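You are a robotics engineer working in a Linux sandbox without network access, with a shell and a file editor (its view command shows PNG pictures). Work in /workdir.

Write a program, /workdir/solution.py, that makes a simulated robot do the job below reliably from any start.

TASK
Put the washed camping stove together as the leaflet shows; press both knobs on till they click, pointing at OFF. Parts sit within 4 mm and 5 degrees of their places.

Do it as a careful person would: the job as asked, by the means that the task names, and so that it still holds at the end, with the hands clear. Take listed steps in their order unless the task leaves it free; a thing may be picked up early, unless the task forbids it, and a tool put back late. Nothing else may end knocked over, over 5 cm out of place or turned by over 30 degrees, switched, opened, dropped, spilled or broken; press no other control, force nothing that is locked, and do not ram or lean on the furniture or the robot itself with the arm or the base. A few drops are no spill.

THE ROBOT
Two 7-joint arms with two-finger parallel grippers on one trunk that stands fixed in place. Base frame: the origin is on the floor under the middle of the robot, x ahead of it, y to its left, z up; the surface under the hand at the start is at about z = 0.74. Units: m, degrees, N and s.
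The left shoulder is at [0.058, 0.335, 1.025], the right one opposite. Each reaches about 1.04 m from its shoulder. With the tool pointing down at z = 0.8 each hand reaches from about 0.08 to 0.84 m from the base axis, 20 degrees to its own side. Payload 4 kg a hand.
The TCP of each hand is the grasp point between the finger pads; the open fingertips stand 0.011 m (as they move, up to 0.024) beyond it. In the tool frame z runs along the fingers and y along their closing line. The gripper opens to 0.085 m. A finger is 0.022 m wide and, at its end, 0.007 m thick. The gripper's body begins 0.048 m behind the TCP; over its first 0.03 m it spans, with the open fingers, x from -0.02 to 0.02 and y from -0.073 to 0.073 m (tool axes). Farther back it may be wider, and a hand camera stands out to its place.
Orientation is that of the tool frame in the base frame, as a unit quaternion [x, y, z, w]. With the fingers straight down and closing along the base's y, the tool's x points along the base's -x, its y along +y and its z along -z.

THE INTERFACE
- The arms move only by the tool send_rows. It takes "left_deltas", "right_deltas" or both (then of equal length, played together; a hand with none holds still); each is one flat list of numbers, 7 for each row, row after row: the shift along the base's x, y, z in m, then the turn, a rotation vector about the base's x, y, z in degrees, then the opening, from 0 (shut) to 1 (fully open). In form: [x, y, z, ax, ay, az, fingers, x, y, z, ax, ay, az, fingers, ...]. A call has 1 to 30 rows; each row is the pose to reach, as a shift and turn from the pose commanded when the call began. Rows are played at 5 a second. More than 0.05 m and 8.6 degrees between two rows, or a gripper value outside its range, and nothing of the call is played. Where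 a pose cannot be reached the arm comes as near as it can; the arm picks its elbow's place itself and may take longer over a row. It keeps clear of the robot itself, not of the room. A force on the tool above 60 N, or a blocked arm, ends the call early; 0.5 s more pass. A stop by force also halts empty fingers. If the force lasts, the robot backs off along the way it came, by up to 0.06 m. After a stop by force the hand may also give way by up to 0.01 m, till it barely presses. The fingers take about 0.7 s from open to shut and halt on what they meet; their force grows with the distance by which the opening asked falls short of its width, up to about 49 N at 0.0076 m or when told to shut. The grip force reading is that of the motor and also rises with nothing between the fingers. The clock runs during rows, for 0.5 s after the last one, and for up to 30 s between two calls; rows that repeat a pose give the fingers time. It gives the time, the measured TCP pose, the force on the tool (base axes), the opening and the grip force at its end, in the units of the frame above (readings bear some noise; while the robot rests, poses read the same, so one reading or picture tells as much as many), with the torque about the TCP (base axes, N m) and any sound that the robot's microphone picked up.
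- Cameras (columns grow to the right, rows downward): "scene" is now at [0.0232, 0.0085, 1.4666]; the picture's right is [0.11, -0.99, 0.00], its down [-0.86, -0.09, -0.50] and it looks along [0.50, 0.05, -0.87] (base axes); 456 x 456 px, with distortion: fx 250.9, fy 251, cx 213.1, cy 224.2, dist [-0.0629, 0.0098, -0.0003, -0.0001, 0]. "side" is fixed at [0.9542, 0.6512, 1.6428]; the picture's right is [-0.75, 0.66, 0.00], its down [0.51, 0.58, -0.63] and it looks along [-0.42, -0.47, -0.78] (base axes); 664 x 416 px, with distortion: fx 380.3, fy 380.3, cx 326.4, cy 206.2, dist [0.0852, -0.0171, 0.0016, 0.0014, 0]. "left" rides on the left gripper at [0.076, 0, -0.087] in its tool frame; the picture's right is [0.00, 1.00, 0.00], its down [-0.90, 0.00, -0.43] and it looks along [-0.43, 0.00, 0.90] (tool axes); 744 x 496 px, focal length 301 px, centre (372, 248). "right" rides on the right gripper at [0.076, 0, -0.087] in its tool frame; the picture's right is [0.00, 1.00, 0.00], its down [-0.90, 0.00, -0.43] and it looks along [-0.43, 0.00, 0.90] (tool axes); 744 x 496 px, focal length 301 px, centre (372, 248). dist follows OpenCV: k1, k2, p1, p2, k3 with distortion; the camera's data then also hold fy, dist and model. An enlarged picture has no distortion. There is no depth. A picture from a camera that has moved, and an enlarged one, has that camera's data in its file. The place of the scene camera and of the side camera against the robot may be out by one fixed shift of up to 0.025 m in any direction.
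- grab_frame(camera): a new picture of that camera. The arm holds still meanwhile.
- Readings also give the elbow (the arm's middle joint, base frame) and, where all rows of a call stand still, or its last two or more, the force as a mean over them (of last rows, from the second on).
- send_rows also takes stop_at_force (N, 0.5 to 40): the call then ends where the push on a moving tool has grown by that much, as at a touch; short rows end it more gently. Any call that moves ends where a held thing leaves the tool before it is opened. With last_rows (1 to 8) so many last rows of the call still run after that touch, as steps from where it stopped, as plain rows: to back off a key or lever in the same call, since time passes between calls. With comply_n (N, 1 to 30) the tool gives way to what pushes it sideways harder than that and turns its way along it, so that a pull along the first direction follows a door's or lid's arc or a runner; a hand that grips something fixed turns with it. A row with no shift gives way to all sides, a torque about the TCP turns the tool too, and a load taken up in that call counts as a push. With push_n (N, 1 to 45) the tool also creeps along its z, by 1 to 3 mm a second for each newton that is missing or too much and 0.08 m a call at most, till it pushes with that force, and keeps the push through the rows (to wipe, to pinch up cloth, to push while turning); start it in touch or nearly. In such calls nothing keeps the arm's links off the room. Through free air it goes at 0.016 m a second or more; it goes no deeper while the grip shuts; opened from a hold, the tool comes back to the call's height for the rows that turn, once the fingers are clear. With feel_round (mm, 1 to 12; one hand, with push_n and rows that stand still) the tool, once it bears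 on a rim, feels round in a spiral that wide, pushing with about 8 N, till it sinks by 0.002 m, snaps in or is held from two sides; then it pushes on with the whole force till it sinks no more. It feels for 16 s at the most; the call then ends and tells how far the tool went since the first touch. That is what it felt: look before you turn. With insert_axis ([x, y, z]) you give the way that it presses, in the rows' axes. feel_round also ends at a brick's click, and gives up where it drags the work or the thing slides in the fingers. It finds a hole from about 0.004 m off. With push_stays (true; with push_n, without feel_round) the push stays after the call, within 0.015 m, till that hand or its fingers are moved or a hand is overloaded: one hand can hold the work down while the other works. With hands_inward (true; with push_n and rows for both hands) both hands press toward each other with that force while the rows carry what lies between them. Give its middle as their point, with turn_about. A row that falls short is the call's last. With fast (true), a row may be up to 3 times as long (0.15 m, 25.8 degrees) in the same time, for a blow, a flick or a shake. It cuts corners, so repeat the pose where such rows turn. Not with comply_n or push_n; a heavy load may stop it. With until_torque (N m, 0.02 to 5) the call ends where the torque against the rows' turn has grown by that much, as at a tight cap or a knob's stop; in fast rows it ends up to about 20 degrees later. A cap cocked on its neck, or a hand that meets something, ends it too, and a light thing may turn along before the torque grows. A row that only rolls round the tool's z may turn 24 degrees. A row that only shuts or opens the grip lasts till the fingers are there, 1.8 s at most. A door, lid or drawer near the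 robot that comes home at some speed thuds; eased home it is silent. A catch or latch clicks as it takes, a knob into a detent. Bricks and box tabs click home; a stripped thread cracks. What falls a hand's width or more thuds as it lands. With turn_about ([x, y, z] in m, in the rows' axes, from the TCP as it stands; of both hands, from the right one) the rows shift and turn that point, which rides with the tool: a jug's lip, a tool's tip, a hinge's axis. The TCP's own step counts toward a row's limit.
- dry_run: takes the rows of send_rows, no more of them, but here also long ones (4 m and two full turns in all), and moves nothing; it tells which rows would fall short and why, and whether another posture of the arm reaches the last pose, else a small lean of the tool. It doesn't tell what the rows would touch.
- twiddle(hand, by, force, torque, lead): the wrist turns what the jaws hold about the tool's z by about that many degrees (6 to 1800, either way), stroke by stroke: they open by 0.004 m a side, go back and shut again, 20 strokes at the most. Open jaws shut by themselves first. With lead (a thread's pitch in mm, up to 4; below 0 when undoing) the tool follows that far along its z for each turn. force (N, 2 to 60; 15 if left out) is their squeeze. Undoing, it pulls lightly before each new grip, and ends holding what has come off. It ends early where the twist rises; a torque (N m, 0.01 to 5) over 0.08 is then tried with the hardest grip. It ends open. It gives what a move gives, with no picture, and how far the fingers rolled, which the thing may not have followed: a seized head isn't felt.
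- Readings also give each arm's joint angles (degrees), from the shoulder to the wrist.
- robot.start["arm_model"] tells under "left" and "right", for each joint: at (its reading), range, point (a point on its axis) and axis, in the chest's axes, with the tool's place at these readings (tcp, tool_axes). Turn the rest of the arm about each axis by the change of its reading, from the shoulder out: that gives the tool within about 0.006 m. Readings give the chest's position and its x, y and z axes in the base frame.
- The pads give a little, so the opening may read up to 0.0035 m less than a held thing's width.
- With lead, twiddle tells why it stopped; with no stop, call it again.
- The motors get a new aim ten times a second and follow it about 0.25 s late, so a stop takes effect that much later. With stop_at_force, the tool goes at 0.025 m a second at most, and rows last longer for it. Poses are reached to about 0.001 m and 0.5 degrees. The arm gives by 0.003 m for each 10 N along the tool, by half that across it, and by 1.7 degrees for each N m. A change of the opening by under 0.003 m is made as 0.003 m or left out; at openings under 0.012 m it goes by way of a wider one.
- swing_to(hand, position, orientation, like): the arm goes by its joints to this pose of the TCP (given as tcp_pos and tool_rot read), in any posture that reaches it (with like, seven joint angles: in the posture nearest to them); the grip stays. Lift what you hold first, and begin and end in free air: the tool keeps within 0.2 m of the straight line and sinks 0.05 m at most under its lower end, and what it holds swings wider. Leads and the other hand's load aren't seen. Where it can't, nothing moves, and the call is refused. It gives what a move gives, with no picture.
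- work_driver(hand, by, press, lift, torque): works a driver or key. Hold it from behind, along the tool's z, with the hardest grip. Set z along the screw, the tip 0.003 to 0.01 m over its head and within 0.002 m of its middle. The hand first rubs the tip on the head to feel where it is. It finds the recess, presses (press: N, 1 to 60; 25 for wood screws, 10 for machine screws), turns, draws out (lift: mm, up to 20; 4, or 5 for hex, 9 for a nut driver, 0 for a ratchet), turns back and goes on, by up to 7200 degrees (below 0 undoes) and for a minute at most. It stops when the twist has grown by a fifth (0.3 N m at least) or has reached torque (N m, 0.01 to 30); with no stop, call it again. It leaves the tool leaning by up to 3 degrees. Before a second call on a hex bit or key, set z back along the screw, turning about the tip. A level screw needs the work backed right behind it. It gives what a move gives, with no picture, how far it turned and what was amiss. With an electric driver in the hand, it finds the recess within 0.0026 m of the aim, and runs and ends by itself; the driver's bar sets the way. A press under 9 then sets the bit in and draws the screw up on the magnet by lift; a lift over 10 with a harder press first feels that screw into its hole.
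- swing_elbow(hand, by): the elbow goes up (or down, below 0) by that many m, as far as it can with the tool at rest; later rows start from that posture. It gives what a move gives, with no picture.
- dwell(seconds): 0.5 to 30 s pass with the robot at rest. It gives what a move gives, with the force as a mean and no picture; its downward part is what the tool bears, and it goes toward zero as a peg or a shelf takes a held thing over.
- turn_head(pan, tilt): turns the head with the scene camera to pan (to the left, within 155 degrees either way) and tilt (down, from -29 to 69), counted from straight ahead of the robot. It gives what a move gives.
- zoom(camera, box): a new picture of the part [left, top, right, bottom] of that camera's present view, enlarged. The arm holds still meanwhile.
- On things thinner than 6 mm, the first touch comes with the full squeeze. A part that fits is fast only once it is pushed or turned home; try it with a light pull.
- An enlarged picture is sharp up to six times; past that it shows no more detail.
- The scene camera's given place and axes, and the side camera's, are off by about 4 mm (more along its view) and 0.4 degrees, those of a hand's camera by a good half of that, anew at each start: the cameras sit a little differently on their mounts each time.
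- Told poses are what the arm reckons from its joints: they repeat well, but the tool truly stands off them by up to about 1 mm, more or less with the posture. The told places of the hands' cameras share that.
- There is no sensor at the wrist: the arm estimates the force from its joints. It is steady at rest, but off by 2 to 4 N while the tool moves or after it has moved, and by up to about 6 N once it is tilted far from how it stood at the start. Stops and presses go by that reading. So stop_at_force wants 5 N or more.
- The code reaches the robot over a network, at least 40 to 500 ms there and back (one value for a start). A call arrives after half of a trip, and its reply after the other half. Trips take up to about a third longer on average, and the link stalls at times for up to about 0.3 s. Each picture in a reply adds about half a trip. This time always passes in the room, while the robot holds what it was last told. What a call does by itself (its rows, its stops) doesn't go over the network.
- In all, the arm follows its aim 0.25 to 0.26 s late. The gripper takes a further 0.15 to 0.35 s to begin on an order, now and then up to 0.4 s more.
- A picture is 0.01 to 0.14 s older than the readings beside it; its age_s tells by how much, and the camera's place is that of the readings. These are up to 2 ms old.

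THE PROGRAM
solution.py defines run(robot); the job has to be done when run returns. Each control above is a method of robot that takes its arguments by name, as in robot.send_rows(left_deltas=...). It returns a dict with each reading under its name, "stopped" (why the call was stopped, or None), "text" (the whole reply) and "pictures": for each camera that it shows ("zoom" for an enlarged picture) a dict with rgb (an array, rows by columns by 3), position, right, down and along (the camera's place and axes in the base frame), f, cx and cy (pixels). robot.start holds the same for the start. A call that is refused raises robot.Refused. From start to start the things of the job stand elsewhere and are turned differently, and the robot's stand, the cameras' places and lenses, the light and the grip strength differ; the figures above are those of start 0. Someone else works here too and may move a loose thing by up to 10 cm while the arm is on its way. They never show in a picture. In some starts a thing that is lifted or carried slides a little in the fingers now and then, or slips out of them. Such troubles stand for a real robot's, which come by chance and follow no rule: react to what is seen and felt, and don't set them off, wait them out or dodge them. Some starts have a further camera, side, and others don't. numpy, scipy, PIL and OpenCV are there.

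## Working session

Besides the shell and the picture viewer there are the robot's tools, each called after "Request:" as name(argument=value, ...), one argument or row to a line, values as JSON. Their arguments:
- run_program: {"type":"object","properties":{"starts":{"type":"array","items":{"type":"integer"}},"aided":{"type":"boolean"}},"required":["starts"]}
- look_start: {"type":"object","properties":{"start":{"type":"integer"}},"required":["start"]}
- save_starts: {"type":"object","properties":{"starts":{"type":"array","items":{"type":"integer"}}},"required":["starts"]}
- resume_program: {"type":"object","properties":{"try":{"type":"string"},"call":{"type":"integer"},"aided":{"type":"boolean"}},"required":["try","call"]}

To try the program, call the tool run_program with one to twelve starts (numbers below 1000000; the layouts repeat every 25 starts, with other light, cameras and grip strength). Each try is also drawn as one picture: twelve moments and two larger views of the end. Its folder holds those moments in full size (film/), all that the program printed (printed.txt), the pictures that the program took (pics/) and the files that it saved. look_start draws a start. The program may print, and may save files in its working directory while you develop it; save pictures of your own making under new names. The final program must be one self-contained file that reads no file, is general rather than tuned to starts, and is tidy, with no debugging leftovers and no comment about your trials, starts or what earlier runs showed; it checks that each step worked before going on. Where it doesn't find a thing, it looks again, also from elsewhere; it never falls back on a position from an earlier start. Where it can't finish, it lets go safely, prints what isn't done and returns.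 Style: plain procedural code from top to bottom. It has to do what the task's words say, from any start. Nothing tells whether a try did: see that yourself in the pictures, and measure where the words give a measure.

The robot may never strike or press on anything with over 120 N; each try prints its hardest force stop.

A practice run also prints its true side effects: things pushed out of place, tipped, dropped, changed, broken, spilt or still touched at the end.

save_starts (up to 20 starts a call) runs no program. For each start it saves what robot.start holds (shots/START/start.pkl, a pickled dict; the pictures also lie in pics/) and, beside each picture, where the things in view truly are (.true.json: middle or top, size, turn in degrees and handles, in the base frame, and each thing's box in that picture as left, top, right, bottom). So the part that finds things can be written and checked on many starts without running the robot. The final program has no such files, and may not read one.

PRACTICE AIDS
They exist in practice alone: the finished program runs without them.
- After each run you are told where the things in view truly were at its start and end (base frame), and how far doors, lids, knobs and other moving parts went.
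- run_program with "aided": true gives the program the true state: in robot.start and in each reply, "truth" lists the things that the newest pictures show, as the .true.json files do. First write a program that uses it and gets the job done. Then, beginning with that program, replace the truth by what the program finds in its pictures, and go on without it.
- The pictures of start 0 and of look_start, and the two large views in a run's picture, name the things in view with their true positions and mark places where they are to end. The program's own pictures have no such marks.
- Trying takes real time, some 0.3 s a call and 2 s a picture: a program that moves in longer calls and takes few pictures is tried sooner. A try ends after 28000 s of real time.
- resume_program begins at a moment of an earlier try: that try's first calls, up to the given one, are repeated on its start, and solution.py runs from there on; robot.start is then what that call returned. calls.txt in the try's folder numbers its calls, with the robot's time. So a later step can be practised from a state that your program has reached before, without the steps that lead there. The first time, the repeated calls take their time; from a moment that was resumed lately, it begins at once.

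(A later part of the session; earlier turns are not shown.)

```bash
cd /workdir; ls; wc -l src/*.py; cat build.sh; cat src/a_head.py src/b_kinds.py
```

```text
__pycache__
ba0.py
build.sh
cache
cal.pkl
dev
dropset.py
ds.py
ev.py
g1.npy
g1.py
g2.py
g3.py
g4.py
g5.py
g6.py
geo.py
h1.py
h2.py
h3.py
lay.py
lib0.py
lib1.py
m.png
m1.png
mech.py
mech0.py
mont.py
o_bodyL.png
o_bodyS.png
o_capL.png
o_capS.png
o_drip.png
o_flameL.png
o_flameS.png
o_knob.png
o_knob2.png
o_pan.png
o_rim.png
o_shield.png
o_slot.png
o_slot2.png
o_spindle.png
pics
plantest.py
q.py
rep.py
runs
shots
solution.py
src
src_v18
start0
sub.py
t1.py
tilts.py
truthlib.py
tune.py
v1.py
v2.py
v3.py
v4.py
v5.py
v6.py
v7.py
v8.py
vt.py
w1.py
w2.py
w3.py
w4.py
w5.py
  120 src/a_head.py
  206 src/b_kinds.py
  164 src/c_motion.py
  248 src/d_pic.py
  148 src/e_plan.py
  206 src/f_find.py
  302 src/g_job.py
   81 src/z_log.py
 1475 total
#!/bin/sh
cd /workdir/src
if [ "$1" = clean ]; then cat [a-y]_*.py > ../solution.py; else cat [a-z]_*.py > ../solution.py; fi
python3 -m py_compile ../solution.py
"""Put the camping stove together in the leaflet's order.

Lengths are in millimetres and angles in degrees.  Poses are 4 x 4 matrices in the base frame; a part's own frame has
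its origin in the middle of its underside.  The stove's frame lies on the deck, midway between the two jets.
"""
from types import SimpleNamespace as Record

import cv2
import numpy as np
from numpy.linalg import inv, norm
from scipy.spatial.transform import Rotation

HANDS = ("left", "right")
SIDE = {"left": 1, "right": -1}
SHOULDER = {hand: np.array([60.0, 330.0 * SIDE[hand], 1025.0]) for hand in HANDS}
UPPER_ARM, FOREARM, WRIST_TO_TCP = 421.0, 314.0, 309.5
FULL_OPENING = 85.0
CAMERA_PLACE = np.array([76.0, 0.0, -87.0])
TABLE, DECK = 740.0, 798.0
JET_Y, SPINDLE_X, SPINDLE_Y, CHANNEL_X, CHANNEL_Y = 95.0, -104.0, 32.0, -10.0, 186.3

world = Record()


class Trouble(Exception):
    """A step did not work out; the message tells how."""


# ---------------------------------------------------------------- geometry

def sin(angle):
    return np.sin(np.radians(angle))


def cos(angle):
    return np.cos(np.radians(angle))


def wrap(angle, period=360):
    return (angle + period / 2) % period - period / 2


def shift(x=0.0, y=0.0, z=0.0):
    pose = np.eye(4)
    pose[:3, 3] = x, y, z
    return pose


def turn(axis, angle):
    pose = np.eye(4)
    pose[:3, :3] = Rotation.from_euler(axis, angle, degrees=True).as_matrix()
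    return pose


def frame(position, yaw=0.0):
    return shift(*position) @ turn("z", yaw)


def motion(step):
    """The pose made by a shift and a rotation vector; or many of them."""
    pose = np.tile(np.eye(4), (*step.shape[:-1], 1, 1))
    pose[..., :3, 3] = step[..., :3]
    pose[..., :3, :3] = Rotation.from_rotvec(step[..., 3:], degrees=True).as_matrix()
    return pose


def step_of(pose):
    return np.r_[place_of(pose), Rotation.from_matrix(pose[:3, :3]).as_rotvec(degrees=True)]


def unit(vectors):
    return vectors / norm(vectors, axis=-1, keepdims=True)


def apply(pose, points):
    """Points (n x 3) moved by one pose or by each of many."""
    return points @ np.swapaxes(pose[..., :3, :3], -1, -2) + pose[..., None, :3, 3]


def place_of(pose):
    return pose[..., :3, 3]


def yaw_of(pose):
    return np.degrees(np.arctan2(pose[..., 1, 0], pose[..., 0, 0]))


def tilt_of(pose):
    return np.degrees(np.arccos(np.clip(pose[2, 2], -1, 1)))


def angle_between(a, b):
    return norm(step_of(inv(a) @ b)[3:])


def gap_between(a, b):
    """Level distance of two poses."""
    return norm(place_of(a)[:2] - place_of(b)[:2])


def stance(lean, roll=0.0):
    """The tool pointing down with its camera ahead, the fingers leaning forward."""
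    return turn("x", roll) @ turn("y", -lean) @ turn("x", 180)


def heading_of(tool):
    """The tool's turn about the upright, its lean left aside."""
    return np.degrees(np.arctan2(tool[..., 0, 1] + tool[..., 1, 0], tool[..., 0, 0] - tool[..., 1, 1]))


def bearing(hand, position):
    offset = position - SHOULDER[hand]
    return np.degrees(np.arctan2(offset[..., 1], offset[..., 0]))


def tip_length(opening):
    """How far the fingertips stand beyond the TCP."""
    return np.sqrt(57.5 ** 2 - (opening / 2 - 5.65) ** 2) - 33.0


# ---------------------------------------------------------------- what the things look like

UP, DOWN, OUT, IN = (0, 1), (0, -1), (1, 0), (-1, 0)
ANY, DARK, WARM, PALE, STEEL = range(5)


def circle(radius, z, face=UP, count=48):
    """A round edge, seen where the face (outward, upward) is turned to the camera.

    Each row holds a point, the edge's direction there and the face's normal.
    """
    angle = (np.arange(count) + 0.5) * 360 / count
    out, up = np.c_[cos(angle), sin(angle), 0 * angle], np.array([0, 0, 1])
    return np.stack([radius * out + z * up, np.cross(up, out), face[0] * out + face[1] * up], axis=1)


def line(start, end, count, face=(0, 0, 1)):
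    start, end = np.array(start, float), np.array(end, float)
    return np.array([[start + (i + 0.5) / count * (end - start), unit(end - start), face] for i in range(count)])


def drum(radius, bottom, top, count=48):
    """The outline of an upright cylinder."""
    return np.vstack([circle(radius, top, IN, count), circle(radius, bottom, OUT, count)])


def moved(pose, edges):
    edges = edges @ pose[:3, :3].T
    edges[:, 0] += place_of(pose)
    return edges


def make_shape(edges, paint, spots):
    """The edges of a thing, and some spots on it that have the given paint."""
    return Record(edges=np.vstack(edges), paint=paint, spots=np.vstack(spots)[:, 0])


def drip_shape():
    return make_shape([circle(56.7, 14.3, UP, 72), circle(53.55, 13.8, UP, 72), circle(27.9, 1)], STEEL, [circle(36, 2, UP, 12)])


def body_shape(radius):
    return make_shape([circle(radius - 1.05, 20), circle(radius - 0.1, 1, OUT), circle(15.9, 20), circle(10.4, 13.5, UP, 24),
                       circle(10.4, 0, IN, 24)], STEEL, [circle(radius / 2 + 7.5, 20, UP, 12)])


def flame_shape(radius):
    return make_shape([drum(radius - 0.1, 5.6, 16), circle(12.9, 16, UP, 36)], WARM, [circle(radius / 2 + 5, 16, UP, 12)])


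def cap_shape(radius):
    return make_shape([circle(radius, 12.1, UP, 64), circle(radius, 5.6, OUT, 64)], DARK, [circle(radius - 5, 12, UP, 9), circle(6, 15, UP, 3)])


def knob_shape():
    return make_shape([circle(14.05, 21, UP, 24), circle(17.9, -0.3, OUT), circle(15.5, 19.3, IN)], DARK, [circle(10, 21, UP, 12)])


def pointer_shape():
    edges = [line((2, 1.42 * side, 21), (12.5, 1.42 * side, 21), 16) for side in (1, -1)]
    return make_shape(edges + [line((1, -1, 21), (1, 1, 21), 4)], PALE, [line((3, 0, 21), (13, 0, 21), 6)])


def pan_shape():
    return make_shape([drum(68.05, 0, 6.9, 96), circle(61, 6.9, OUT, 96), circle(61, 0, IN, 96)], DARK, [circle(64.5, 3, UP, 24)])


def arms_shape():
    arm = np.vstack([line((27, 2.5 * side, z), (57, 2.5 * side, z), 8, (0, way * side, 0))
                     for side in (1, -1) for z, way in ((54.7, -1), (49, 1))]
                    + [line((24.5, -1.5, z), (24.5, 1.5, z), 3, (way, 0, 0)) for z, way in ((54.7, 1), (49, -1))]
                    + [line((68, -1.2, 49.7), (68, 1.2, 49.7), 5, (-1, 0, 0))])
    spins = [turn("z", angle) for angle in range(0, 360, 90)]
    return make_shape([moved(spin, arm) for spin in spins], DARK, [moved(spin, line((26, 0, 52), (64, 0, 52), 4)) for spin in spins])


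def sheet_shape():
    """A wind shield; its ends show only from the side."""
    edges = [line((-54, 1.2 * side, 84.6), (54, 1.2 * side, 84.6), 16, (0, -side, 0.05)) for side in (1, -1)]
    for end in (1, -1):
        for side in (1, -1):
            edges += [line((75 * end, 0, 30), (75 * end, 0, 64), 6, (0, side, -0.2)),
                      line((59 * end, 0, 83), (73 * end, 0, 69), 5, (0, side, -0.2))]
    return make_shape(edges, ANY, [line((-50, 0, 60), (50, 0, 60), 4)])


def stand_shape():
    """A wind shield in its wooden stand."""
    edges = [sheet_shape().edges]
    for side in (1, -1):
        edges += [line((-84, 18.2 * side, 24.5), (84, 18.2 * side, 24.5), 20, (0, side, 0.3)),
                  line((-84, 18.2 * side, -4), (84, 18.2 * side, -4), 20, (0, side, -0.1)),
                  line((84.2 * side, -18, 24.5), (84.2 * side, 18, 24.5), 12, (-side, 0, 0)),
                  line((84.2 * side, -18, -4), (84.2 * side, 18, -4), 12, (side, 0, 0))]
    return make_shape(edges, WARM, [line((-80, y, 20), (80, y, 20), 6) for y in (-11, 11)])


def plate_shape():
    """The whole outline of a wind shield."""
    corners = np.array([(-75, 0, 0), (75, 0, 0), (75, 0, 67.5), (57.5, 0, 85), (-57.5, 0, 85), (-75, 0, 67.5)])
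    edges = [line(start, end, int(norm(end - start) / 7) + 5, (0, side, 0))
             for start, end in zip(corners, np.roll(corners, 1, axis=0)) for side in (1, -1)]
    return make_shape(edges, STEEL, [line((-60, 0, z), (60, 0, z), 4) for z in (15, 70)])


def solid_shape(paint, bottom, top, *circles):
    """A small round part as it shows from any side: its two outer rims (radius, z), and the circles on its faces."""
    rims = [(*bottom, DOWN), (*bottom, OUT), (*top, OUT), (*top, UP)]
    edges = [circle(radius, z, face, int(1.6 * radius) + 6) for radius, z, face in rims + list(circles)]
    return make_shape(edges, paint, [circle(0.75 * top[0], (bottom[1] + top[1]) / 2, UP, 12)])


def jet_shape():
    return make_shape([circle(25.5, 5, UP, 64), circle(8.05, 18.2, UP, 32), circle(9.9, 16.3, IN, 32)], WARM, [circle(17, 5, UP, 12)])


def spindle_shape():
    return make_shape([drum(8.95, 0, 2, 36), circle(2, 14, UP, 16), circle(3, 13, IN, 16)], WARM, [circle(6.5, 2, UP, 8)])


def channel_shape():
    sides = [line((-76, y * side, z), (76, y * side, z), 24, face) for side in (1, -1)
             for y, z, face in ((5.7, 22.2, (0, -side, 0)), (2.4, 22.2, (0, 0, 1)), (5.7, -0.4, (0, side, 0)))]
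    ends = [line((x * side, -y, z), (x * side, y, z), 8, face) for side in (1, -1)
            for x, y, z, face in ((80.3, 5, 22.2, (-side, 0, 0)), (76.4, 1.5, 22.2, (0, 0, 1)), (80.3, 5, -0.4, (side, 0, 0)))]
    spots = [line((-76, 4.6 * side, 22), (76, 4.6 * side, 22), 8) for side in (1, -1)]
    return make_shape(sides + ends, DARK, spots + [line((79 * side, -4, 22), (79 * side, 4, 22), 4) for side in (1, -1)])


def stove_shape():
    burner = np.vstack([drum(26.9, 0.3, 3.6), circle(71.3, 4.6, UP, 64)])
    edges, spots = [], []
    for side in (1, -1):
        channel = shift(CHANNEL_X, CHANNEL_Y * side)
        edges += [moved(shift(0, JET_Y * side), burner), moved(channel, channel_shape().edges[::2]),
                  moved(shift(SPINDLE_X, SPINDLE_Y * side), drum(8.8, -0.5, 1.9, 24))]
        spots.append(moved(channel, line((-76, 0, 15), (76, 0, 15), 12)))
    return make_shape(edges, DARK, spots)


def finger_shape(opening):
    """The two pads as the hand's camera sees them, in the tool frame."""
    ends = [((-11, 0, -28), (-11, 0, -7)), ((-6, 0, 0), (6, 0, 0)), ((9.56, 1, -1.44), (9.56, 6, -1.44)),
            ((11, 6.5, -34), (11, 6.5, -6)), ((11, 1.43, -34), (11, 1.43, -6)), ((11, 2, -37.5), (11, 6, -37.5)),
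            ((0, 0, -25), (0, 0, -4))]
    ends = np.add(ends, (0, opening / 2, tip_length(opening)))
    pads = [[line(*pair * (1, side, 1), 10, (1, 0, 0)) for pair in ends] for side in (1, -1)]
    return make_shape(pads[0][:-1] + pads[1][:-1], DARK, [pad[-1] for pad in pads])


def make_kind(name, count, outline, solid, radius, height, width, holds, seat, entry, marks=None, gap=6, symmetry=10, grip_step=10):
    """A kind of part.

    outline, marks: the shapes that show its place and its turn; solid: the one that shows it when it has tumbled;
    width: what the fingers span when they hold it; holds: where the fingertips take it (x, y, z, roll); seat: its
    height above the deck when it is on; entry: how far it sinks from first meeting the stove; gap: the room left
    beside each finger; symmetry, grip_step: the steps in which it may be turned on its seat and in the hand.
    """
    kind = Record(**locals())
    kind.shape = Record(**{**vars(outline), "edges": np.vstack([outline.edges, marks.edges])}) if marks else outline
    kind.solid = solid or kind.shape
    return kind


SIZES = (("large", 28), ("small", 20))
DRIP = make_kind("drip ring", 2, drip_shape(), None, 57, 14, 4, [(0, 52.8, 7, -9), (0, -52.8, 7, 9)], 0, 14, gap=5)
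BODIES = [make_kind(size + " burner body", 1, body_shape(r),
                    solid_shape(STEEL, (r - 0.1, 0), (r - 0.5, 19.7), (15.9, 20, UP), (10.4, 13.5, UP), (10.4, 0, DOWN)),
                    r, 20, 2 * r, [(0, 0, 6, 0)], 5, 13) for size, r in SIZES]
FLAMES = [make_kind(size + " flame ring", 1, flame_shape(r + 1),
                    solid_shape(WARM, (r + 0.9, 5.6), (r + 0.9, 16), (12.9, 16, UP), (15.4, 0, DOWN), (12.9, 0, DOWN)),
                    r + 1, 16, 2 * r + 2, [(0, 0, 6.5, 0)], 19, 6) for size, r in SIZES]
CAPS = [make_kind(size + " burner cap", 1, cap_shape(r + 2), solid_shape(DARK, (r + 2, 5.6), (r + 2, 12.1), (12.4, 0, DOWN)),
                  r + 2, 15, 2 * r + 4, [(0, 0, 6, 0)], 29, 6) for size, r in SIZES]
PAN = make_kind("pan support", 2, pan_shape(), None, 68.5, 56, 4.5, [(-50, 0, 38, 0)], 0, 15, arms_shape(), 8, 90, 90)
KNOB = make_kind("knob", 2, knob_shape(), solid_shape(DARK, (17.9, 0), (15, 20.3), (3.3, 0, DOWN)),
                 18, 21, 31.5, [(0, 0, 6, 0)], 3, 11, pointer_shape(), symmetry=360)
SHIELD = make_kind("wind shield", 2, stand_shape(), plate_shape(), 75, 85, 3, [(0, 0, 63, 0)], 0, 24, None, 8, 180, 180)
KINDS = [DRIP, *BODIES, *FLAMES, *CAPS, PAN, KNOB, SHIELD]
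STOVE, JET, SPINDLE, CHANNEL, SHEET = stove_shape(), jet_shape(), spindle_shape(), channel_shape(), sheet_shape()
TABLE_EDGE = make_shape([line((0, -550, 0), (0, 550, 0), 110)], ANY, [line((0, -500, 0), (0, 500, 0), 10)])
SHIELD_CORNER = (-56, 0, 58, 0)
FINGERTIPS = make_kind("fingertips", 0, plate_shape(), None, 0, 0, 0, [(0, 0, 3, 0)], 0, 0, gap=0, symmetry=360)


def middle_of(kind, pose):
    return place_of(pose @ shift(z=kind.height / 2))


def heights_of(kind, pose):
    """The heights of the points of a part, for one pose or for each of many."""
    return pose[..., 2, :3] @ kind.solid.edges[::3, 0].T + pose[..., 2, 3:]


def turned_over(kind):
    return shift(z=kind.height) @ turn("x", 180)


def can_roll(kind):
    return kind.radius < 50


def stands_on_table(pose):
    return pose[2, 3] < TABLE + 7 and tilt_of(pose) < 1
```

```bash
cd /workdir; cat src/c_motion.py src/d_pic.py
```

```text
# ---------------------------------------------------------------- moving

def tool_pose(hand):
    pose = shift(*np.multiply(world.reading[hand + "_tcp_pos"], 1000))
    pose[:3, :3] = Rotation.from_quat(world.reading[hand + "_tool_rot"]).as_matrix()
    return pose


def grip_width(hand):
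    return world.reading[hand + "_grip_width"] * 1000


def push_on(hand):
    return world.reading[hand + "_force"][2]


def play(paths, **options):
    """Send the rows that lead each hand through its list of poses."""
    for hand, poses in paths.items():
        start, numbers = tool_pose(hand), []
        for pose in poses:
            rotation = Rotation.from_matrix(pose[:3, :3] @ start[:3, :3].T).as_rotvec(degrees=True)
            numbers += [*(place_of(pose) - place_of(start)) / 1000, *rotation, world.opening[hand] / FULL_OPENING]
        options[hand + "_deltas"] = [float(number) for number in numbers]
    try:
        world.reading = world.robot.send_rows(**options)
    except world.robot.Refused as refusal:
        raise Trouble(f"a move was refused: {refusal}") from refusal
    return world.reading["stopped"]


def way_to(hand, goals, pace):
    """Poses from here through the goals, one for each row; the wrist turns the way that its last joint allows."""
    start, poses = tool_pose(hand), []
    sense = world.wrist_sense[hand]
    likely = bearing(hand, place_of(start)) + sense * world.reading[hand + "_joint angles"][6]
    first = likely + wrap(heading_of(start) - likely)
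    for goal in goals:
        ahead = bearing(hand, place_of(goal) - WRIST_TO_TCP * goal[:3, 2])
        last = ahead + wrap(heading_of(goal) - ahead)
        own = (turn("z", -first) @ start)[:3, :3]
        change = Rotation.from_matrix((turn("z", -last) @ goal)[:3, :3] @ own.T).as_rotvec(degrees=True)
        step = place_of(goal) - place_of(start)
        count = max(norm(step) / pace, np.hypot(norm(change), last - first) / 6.5)
        count = int(np.ceil(1.2 * count - 0.2)) if count > 1 else 1
        for t in np.arange(1, count + 1) / count:
            t -= 0.2 * np.sin(2 * np.pi * t) / (2 * np.pi)
            pose = frame(place_of(start) + t * step, first + t * (last - first))
            pose[:3, :3] = pose[:3, :3] @ Rotation.from_rotvec(t * change, degrees=True).as_matrix() @ own
            poses.append(pose)
        start, first = goal, last
    return poses + poses[-1:]


def travel(goals, pace=38.0, **options):
    """Take the hands through their goals."""
    ways = {hand: way_to(hand, goals[hand], pace) for hand in goals}
    for first in range(0, max(len(way) for way in ways.values()), 24):
        parts = {hand: way[first:first + 24] or way[-1:] for hand, way in ways.items()}
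        length = max(len(part) for part in parts.values())
        stopped = play({hand: part + part[-1:] * (length - len(part)) for hand, part in parts.items()}, **options)
        if stopped:
            raise Trouble(stopped)
        for hand, part in parts.items():
            if norm(place_of(tool_pose(hand)) - place_of(part[-1])) > (25 if options else 8):
                raise Trouble(f"the {hand} arm fell short of its goal")


def move(hand, *goals, pace=38.0):
    travel({hand: goals}, pace)


def settle(hand, goal, within):
    """Go the last bit to the goal."""
    for _ in range(3):
        if gap_between(tool_pose(hand), goal) < within:
            return
        move(hand, goal)


def feel_along(hand, step, force, pace=4.0):
    """Shift by the step, or till something is met; tells whether it was."""
    start = tool_pose(hand)
    count = int(np.clip(np.ceil(norm(step) / pace), 1, 30))
    poses = [shift(*step * (row + 1) / count) @ start for row in range(count)]
    return bool(play({hand: poses}, stop_at_force=force))


def feel_down(hand, depth, force, pace=4.0):
    return feel_along(hand, np.array([0, 0, -depth]), force, pace)


def set_grip(hand, opening):
    world.opening[hand] = min(opening, FULL_OPENING)
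    play({hand: [tool_pose(hand)] * 3})


def gripper_points(opening):
    """Points on the outside of the hand, in the tool frame."""
    half, tip = opening / 2, tip_length(opening)
    layers = [(tip, 11, half + 7.5), (tip - 7, 11, half + 10), (tip - 12, 11, half + 14), (tip - 24, 11, half + 14),
              (tip - 36, 15, half + 18), (tip - 46, 19, half + 36), (-45, 20, max(half + 36, 55)),
              (-70, 20, 66 + half / 4), (-97, 20, 66 + half / 4), (-125, 39, 39), (-190, 46, 46), (-260, 46, 46)]
    points = [(x * a, y * side, z) for z, x, y in layers for a in (-1, 0, 1) for side in (-1, 1)]
    points += [(x, half * side, tip) for x in (-11, 11) for side in (-1, 1)]
    points += [(x, y, z) for x, z in ((66, -95), (103, -100), (103, -128), (-57, -96), (-57, -136)) for y in (-19, 19)]
    points += [(90, y, z) for z in (-150, -195) for y in (-46, 0, 46)]
    return np.array(points, float)


def cruising_height():
    """The height at which hands and carried parts clear everything, also if a part slides in the fingers."""
    return max([heights_of(part.kind, part.pose).max() for part in world.parts if part.pose is not None] + [TABLE + 89]) + 25


def sag_of(hand, tool):
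    """How far the hand, or the part that it holds, would hang below cruising height in this pose."""
    lowest = apply(tool, gripper_points(world.opening[hand]))[:, 2].min()
    if world.carried and world.carried.hand == hand:
        lowest = min(lowest, heights_of(world.carried.part.kind, tool @ world.carried.held).min())
    return cruising_height() - lowest


def aloft(hand, tool):
    return shift(z=sag_of(hand, tool)) @ tool


def rise(hand, extra=0.0):
    """Straight up to cruising height, or so much higher."""
    goal = shift(z=extra) @ aloft(hand, tool_pose(hand))
    # After a push the arm's aim lies lower than the hand, so the first try may end short.
    for _ in range(2):
        if goal[2, 3] - tool_pose(hand)[2, 3] > 2:
            stopped = play({hand: way_to(hand, [goal], 25.0)})
            if stopped:
                raise Trouble(stopped)


def cross_to(hand, goal, pace=38.0):
    """Over the table to the goal, passing in front of the leaflet, and higher up if the hand dips as it turns."""
    start, goals = tool_pose(hand), []
    limit = world.stove[0, 3] + 20
    if abs(start[1, 3] - goal[1, 3]) > 60:
        goals = [shift(x=limit - end[0, 3]) @ end for end in (start, goal) if end[0, 3] > limit + 30]
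    sag = max(sag_of(hand, pose) for pose in way_to(hand, [*goals, goal], pace))
    if sag > 8:
        goals = [shift(z=sag) @ pose for pose in (start, *goals, goal)]
    move(hand, *goals, goal, pace=pace)


def rest_pose(hand):
    return frame((330, 560 * SIDE[hand], 1050), 35 * SIDE[hand]) @ stance(0)


def park(hand):
    if gap_between(tool_pose(hand), rest_pose(hand)) > 20:
        rise(hand, 40)
        cross_to(hand, rest_pose(hand))


def make_room_for(hand):
    park("left" if hand == "right" else "right")


# ---------------------------------------------------------------- pictures

def take_picture(hand, spot=None, radius=0.0):
    """The hand camera's whole view, or an enlarged one of so much round a spot."""
    tool, camera = tool_pose(hand), world.camera[hand]
    if spot is None:
        shot = world.robot.grab_frame(camera=hand)["pictures"][hand]
    else:
        local = apply(inv(tool @ camera.mount), spot[None])[0]
        half = camera.size / camera.size[1] * np.clip(camera.focus * radius / local[2], 42, camera.size[1] / 2 - 1)
        middle = np.clip(camera.size / 2 + camera.focus * local[:2] / local[2], half, camera.size - half)
        shot = world.robot.zoom(camera=hand, box=[int(v) for v in (*middle - half, *middle + half)])["pictures"]["zoom"]
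    return prepare(shot, hand, tool, grip_width(hand))


def prepare(shot, hand, tool, opening):
    """A picture with its camera's data, and with a map of where the fingers leave it free."""
    colour = cv2.GaussianBlur(shot["rgb"].astype(np.float32), (0, 0), 0.8)
    picture = Record(hand=hand, tool=tool, pose=tool @ world.camera[hand].mount, focus=shot["f"], colour=colour,
                     centre=np.array([shot["cx"], shot["cy"]]), size=np.array(colour.shape[1::-1]), layers={})
    picture.free = np.pad(np.ones(np.subtract(colour.shape[:2], 6), np.float32), 3)
    half, tip = opening / 2, tip_length(opening)
    pieces = ([(11.5, half - 0.5, half + 7.5, tip), (11.5, half - 0.5, half + 7.5, tip - 38)],
              [(8.5, half, half + 11, tip - 7), (8.5, half, half + 16, tip - 14), (13, half, half + 18, tip - 38)],
              [(20, half - 1, half + 14, tip - 44), (15, half, half + 32, tip - 46), (20, 0, 66 + half / 4, -82)])
    for side in (1, -1):
        for piece in pieces:
            corners = np.array([(x * a, y * side, z) for x, *ys, z in piece for y in ys for a in (1, -1)])
            cv2.fillConvexPoly(picture.free, cv2.convexHull(project(picture, apply(tool, corners)).astype(np.int32)), 0)
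    return picture


def project(picture, points):
    return to_pixels(picture, apply(inv(picture.pose), points))


def to_pixels(picture, local):
    return picture.centre - 0.5 + picture.focus * local[..., :2] / np.maximum(local[..., 2:], 10)


def pixel_size(picture, points):
    """How many millimetres a pixel covers at these points."""
    return max(np.median((points - place_of(picture.pose)) @ picture.pose[:3, 2]), 10) / picture.focus


def sample(image, pixels):
    return cv2.remap(image, pixels.astype(np.float32), None, cv2.INTER_LINEAR)


def warmth_of(colour):
    return np.log((colour[..., 0] + 15) / (colour[..., 2] + 15))


def edges_in(colour):
    """For each pixel a complex number: how clear an edge it has, and twice the direction across it."""
    levels = np.log(colour + 15)
    slope = (cv2.Sobel(levels, -1, 1, 0) + 1j * cv2.Sobel(levels, -1, 0, 1)) / 8
    return (slope ** 2).mean(axis=2) / ((np.abs(slope) ** 2).mean(axis=2) + 0.014 ** 2)


def layers_of(picture, shrink):
    """The picture made smaller, as layers: the share of each paint, then its edges with their directions doubled."""
    if shrink not in picture.layers:
        colour, free = (cv2.resize(image, None, fx=1 / shrink, fy=1 / shrink, interpolation=cv2.INTER_AREA)
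                        for image in (picture.colour, picture.free))
        edges = edges_in(cv2.GaussianBlur(colour, (0, 0), 0.8) if shrink > 1 else colour)
        bright = np.log(colour + 15).mean(axis=2)
        bright -= np.percentile(bright[free >= np.median(free)], 70)
        warm = np.clip((warmth_of(colour) - world.camera[picture.hand].tint - 0.1) / 0.1, 0, 1)
        dark = np.clip((-0.3 - bright) / 0.25, 0, 1) * (1 - warm)
        layers = np.dstack([np.ones_like(free), dark, warm, 1 - dark - warm, 1 - warm, edges.real, edges.imag])
        picture.layers[shrink] = np.pad(layers * (free > 0.99)[..., None], ((1, 1), (1, 1), (0, 0))).astype(np.float32)
    return picture.layers[shrink]


# ---------------------------------------------------------------- matching shapes to pictures

def facing(edges, eyes):
    """Which of the edges are turned to a camera at this place in the shape's own frame, or to each of many."""
    return eyes @ edges[:, 2].T > (edges[:, 0] * edges[:, 2]).sum(axis=1)


def agreement(shape, picture, poses, grain, stride=1):
    """For each pose, how well the shape's edges and paint show in the picture: about 1 at best, about 0 by chance."""
    points, ways, _ = np.moveaxis(shape.edges[::stride].astype(np.float32), 1, 0)
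    views = (inv(picture.pose) @ poses).astype(np.float32)
    shrink = int(np.clip(round(0.6 * grain / pixel_size(picture, place_of(poses))), 1, 12))
    layers = layers_of(picture, shrink)

    def read(pixels):
        cells = np.clip((pixels + 0.5) / shrink + 1, 0, np.subtract(layers.shape[1::-1], 1)).astype(int)
        return layers[cells[..., 1], cells[..., 0]]

    shown = facing(shape.edges[::stride], -np.einsum("kij,ki->kj", views[:, :3, :3], place_of(views)))
    pixels = to_pixels(picture, apply(views, points))
    way = (to_pixels(picture, apply(views, points + ways)) - pixels) @ (1, 1j) + 1e-9
    way = (way / np.abs(way)) ** 2
    found, spots = read(pixels) * shown[..., None], read(to_pixels(picture, apply(views, shape.spots)))
    edges = -(found[..., -2] * way.real + found[..., -1] * way.imag).sum(axis=1)
    edges /= np.maximum(found[..., ANY].sum(axis=1), 0.6 * shown.sum(axis=1) + 1)
    paint = (spots[..., shape.paint].sum(axis=1) + 0.25) / (spots[..., ANY].sum(axis=1) + 0.5)
    return edges * (0.25 + 0.75 * paint)


def edge_offsets(picture, edges, reach):
    """The visible edge points, the ways across them, how far along these the picture has its edge, and how clearly."""
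    eye = place_of(picture.pose)
    points, ways, _ = np.moveaxis(edges, 1, 0)
    across = unit(np.cross(ways, points - eye))
    size = pixel_size(picture, points)
    reach = max(reach, 1.5 * size)
    count = int(np.ceil(reach / size)) + 2
    offsets = size * np.arange(-count, count + 1)
    pixels = project(picture, points[:, None] + offsets[:, None] * across[:, None])
    along = (project(picture, points + size * ways) - project(picture, points))[:, None]
    profile = sum(sample(picture.colour, pixels + step * along) for step in (-1.5, 0, 1.5)) / 3
    slope = np.sqrt(((profile[:, 2:] - profile[:, :-2]) ** 2).mean(axis=2)) / 2
    before, middle, after = slope[:, :-2], slope[:, 1:-1], slope[:, 2:]
    contrast = middle / (profile[:, 2:-2].mean(axis=2) + 15) * ((middle >= before) & (middle > after))
    best = np.arange(len(points)), (np.sqrt(contrast) * np.exp(-(offsets[2:-2] / reach) ** 2)).argmax(axis=1)
    before, middle, after = before[best], middle[best], after[best]
    offset = offsets[2:-2][best[1]] + size * np.clip((before - after) / np.minimum(before - 2 * middle + after, -1e-6), -1, 1) / 2
    seen = sample(picture.free, pixels[:, [count - 3, count + 3]]).min(axis=1) > 0.99
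    seen &= facing(edges, eye)
    return points[seen], across[seen], offset[seen], np.clip(contrast[best] / 0.02 - 0.3, 0, 1)[seen], size


def refine(shape, picture, pose, spread, reach, prior):
    """The pose at which the shape's edges lie best on those of the picture, and the share of them that do.

    The spread tells how far it may differ from the prior pose, along and about its own axes.
    """
    spread = np.array(spread, float)
    for narrowing in (1, 1, 0.7, 0.5, 0.4, 0.3, 0.25, 0.2):
        points, across, offset, trust, size = edge_offsets(picture, moved(pose, shape.edges), reach * narrowing)
        levers = np.radians(np.cross(points - place_of(pose), across))
        rows = spread * np.c_[across @ pose[:3, :3], levers @ pose[:3, :3]]
        weight = trust / (1 + (offset / max(reach * narrowing / 2, 0.7 * size)) ** 2) ** 2 / (0.3 ** 2 + size ** 2)
        drift = step_of(inv(prior) @ pose) / np.maximum(spread, 1e-3) * (spread > 0)
        step = np.linalg.solve(np.eye(6) + rows.T @ (weight[:, None] * rows), rows.T @ (weight * offset) - drift)
        pose = pose @ motion(spread * step)
    hits = (trust > 0.3) & (np.abs(offset) < 0.35 + size)
    return pose, hits.sum() / max(len(hits), 0.25 * len(shape.edges))


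def poses_round(middle, reach, step, turns=(0,)):
    """A level grid of poses round the given one, each with these turns."""
    xs, ys = (step * np.arange(-(extent // step), extent // step + 1) for extent in np.broadcast_to(reach, 2))
    poses = np.tile(np.array([middle @ turn("z", angle) for angle in turns]), (len(xs), len(ys), 1, 1, 1))
    poses[..., 0, 3] += xs[:, None, None]
    poses[..., 1, 3] += ys[:, None]
    return poses.reshape(-1, 4, 4)


def scatter(pose, spread, count):
    """Poses strewn round the given one, some close by and some as far as the spread suggests."""
    steps = np.random.default_rng(0).normal(size=(count, 6)) * np.linspace(0, 1.3, count)[:, None] ** 0.5
    return pose @ motion(steps * spread)


def best_poses(shape, pictures, poses, grain, count, apart):
    """So many of the poses that agree best with the pictures and are not close to each other, with their scores."""
    def score(some, stride=1):
        return np.mean([agreement(shape, picture, some, grain, stride) for picture in pictures], axis=0)

    if len(poses) > 3000:
        stride = max(len(shape.edges) // 30, 1)
        rough = np.concatenate([score(poses[first:first + 10000], stride) for first in range(0, len(poses), 10000)])
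        poses = poses[np.argsort(-rough)[:1200]]
    scores, chosen = score(poses), []
    while len(chosen) < count and scores.max() > -1:
        chosen.append(Record(pose=poses[scores.argmax()], score=scores.max(), picture=pictures[0]))
        scores[norm(place_of(poses) - place_of(chosen[-1].pose), axis=1) < apart] = -1
    return chosen


def sweep(shape, picture, level, grain, turns=(0,)):
    """The poses on a level plane, all over the picture, at which the shape's main rim shows best."""
    rims = shape.edges[np.abs(shape.edges[:, 1, 2]) < 0.1]
    heights = rims[:, 0, 2]
    alike = np.abs(heights[:, None] - heights) < 2.6
    points, ways, _ = np.moveaxis(rims[alike[np.argmax(alike.sum(axis=1) + heights / 100)]], 1, 0)
    xs, ys = (grain * np.arange(-(reach // grain), reach // grain + 1) for reach in (260, 320))
    ray = picture.pose[:3, :3] @ (0, -0.3, 1)
    middle = place_of(picture.pose) + ray * (level - picture.pose[2, 3]) / ray[2]
    places = middle + np.dstack([*np.meshgrid(xs, ys), np.zeros((len(ys), len(xs)))])
    pixels = project(picture, places + (0, 0, points[:, 2].mean()))
    colour = cv2.GaussianBlur(picture.colour, (0, 0), grain / 4)
    field = edges_in(sample(colour, pixels)) * cv2.erode(sample(picture.free, pixels), None)
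    half, peaks = int(norm(points[:, :2], axis=1).max() / grain) + 2, []
    for angle in turns:
        spin = np.exp(1j * np.radians(angle))
        cells, pattern = points[:, :2] @ (1, 1j) * spin / grain + half * (1 + 1j), np.zeros((2 * half + 1,) * 2, complex)
        np.add.at(pattern, (np.rint(cells.imag).astype(int), np.rint(cells.real).astype(int)), (ways[:, :2] @ (1, 1j) * spin) ** 2)
        score = -sum(cv2.filter2D(part(field).astype(np.float32), -1, part(pattern), borderType=cv2.BORDER_CONSTANT)
                     for part in (np.real, np.imag)) / len(points)
        top = (score == cv2.dilate(score, np.ones((5, 5)))) & (score > 0.1)
        peaks += [(value, place, angle) for value, place in zip(score[top], places[top])]
    peaks.sort(key=lambda peak: -peak[0])
    return np.array([frame(place, angle) for _, place, angle in peaks[:60]] + [shift(*middle)])


def locate(shape, picture, poses, grain, spread, prior=None):
    """The best fit that starts from one of the poses.  Its quality is near 1 when the thing is plainly there."""
    fits = best_poses(shape, [picture], poses, grain, 4, 1.6 * grain)
    for fit in fits:
        fit.pose, share = refine(shape, picture, fit.pose, spread, 1.4 * grain, fit.pose if prior is None else prior)
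        fit.quality = (share + agreement(shape, picture, fit.pose[None], grain)[0]) / 2
        fit.drift = 0 if prior is None else norm(step_of(inv(prior) @ fit.pose) / np.where(spread, spread, np.inf))
    return max(fits, key=lambda fit: fit.quality - 0.01 * fit.drift ** 2)


def add_turn(kind, fit, grain, spread):
    """The fit of a round outline, with the turn that the marks on the part show."""
    if kind.marks is None:
        return fit
    turns = wrap(np.arange(72) * kind.symmetry / 72, kind.symmetry)
    turned = best_poses(kind.marks, [fit.picture], poses_round(fit.pose, 0, 1, turns), grain, 1, 1)[0]
    return locate(kind.shape, fit.picture, turned.pose[None], grain, (*spread[:5], 10))


def pin_down(kind, picture, pose, reach, grain):
    """The fit of a part that stands level within this reach of the pose."""
    turns = np.arange(-6, 6.1, 1.5) if kind is SHIELD else (0,)
    spread = (reach, reach, 0.4, 0, 0, 10 if kind is SHIELD else 0)
    return add_turn(kind, locate(kind.outline, picture, poses_round(pose, reach, grain, turns), grain, spread), grain, spread)


def pin_loosely(kind, picture, pose, spread, in_hand=False):
    """The fit of a part that may also lie higher, lower or tilted."""
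    # A shield may be out of its stand, and a pan support's ring runs together with the stove's rim.
    plain = SHEET if kind is SHIELD else PAN.marks if kind is PAN and not in_hand else None
    spread = (*spread, 2 if plain else 0)
    fit = locate(plain or kind.outline, picture, scatter(pose, spread, 3000), 1.2, spread, pose)
    return fit if plain else add_turn(kind, fit, 1.2, spread)


def pin_tumbled(kind, picture, pose):
    """The fit of a part in any attitude.  Of a small part's two ways up, that one wins which explains more edges."""
    spread, fits = (3, 3, 3, 6, 6, 0) if can_roll(kind) else (3, 3, 3, 3, 3, 0 if kind is DRIP else 3), []
    middle = shift(z=kind.height / 2)
    for guess in (pose, pose @ turned_over(kind))[:1 + can_roll(kind)]:
        fit = locate(kind.solid, picture, scatter(guess @ middle, spread, 3000) @ inv(middle), 1.2, spread, guess)
        fit.evidence = facing(kind.solid.edges, place_of(inv(fit.pose) @ picture.pose)).sum() * (fit.quality - 0.4)
        fits.append(fit)
    return max(fits, key=lambda fit: fit.evidence)
```

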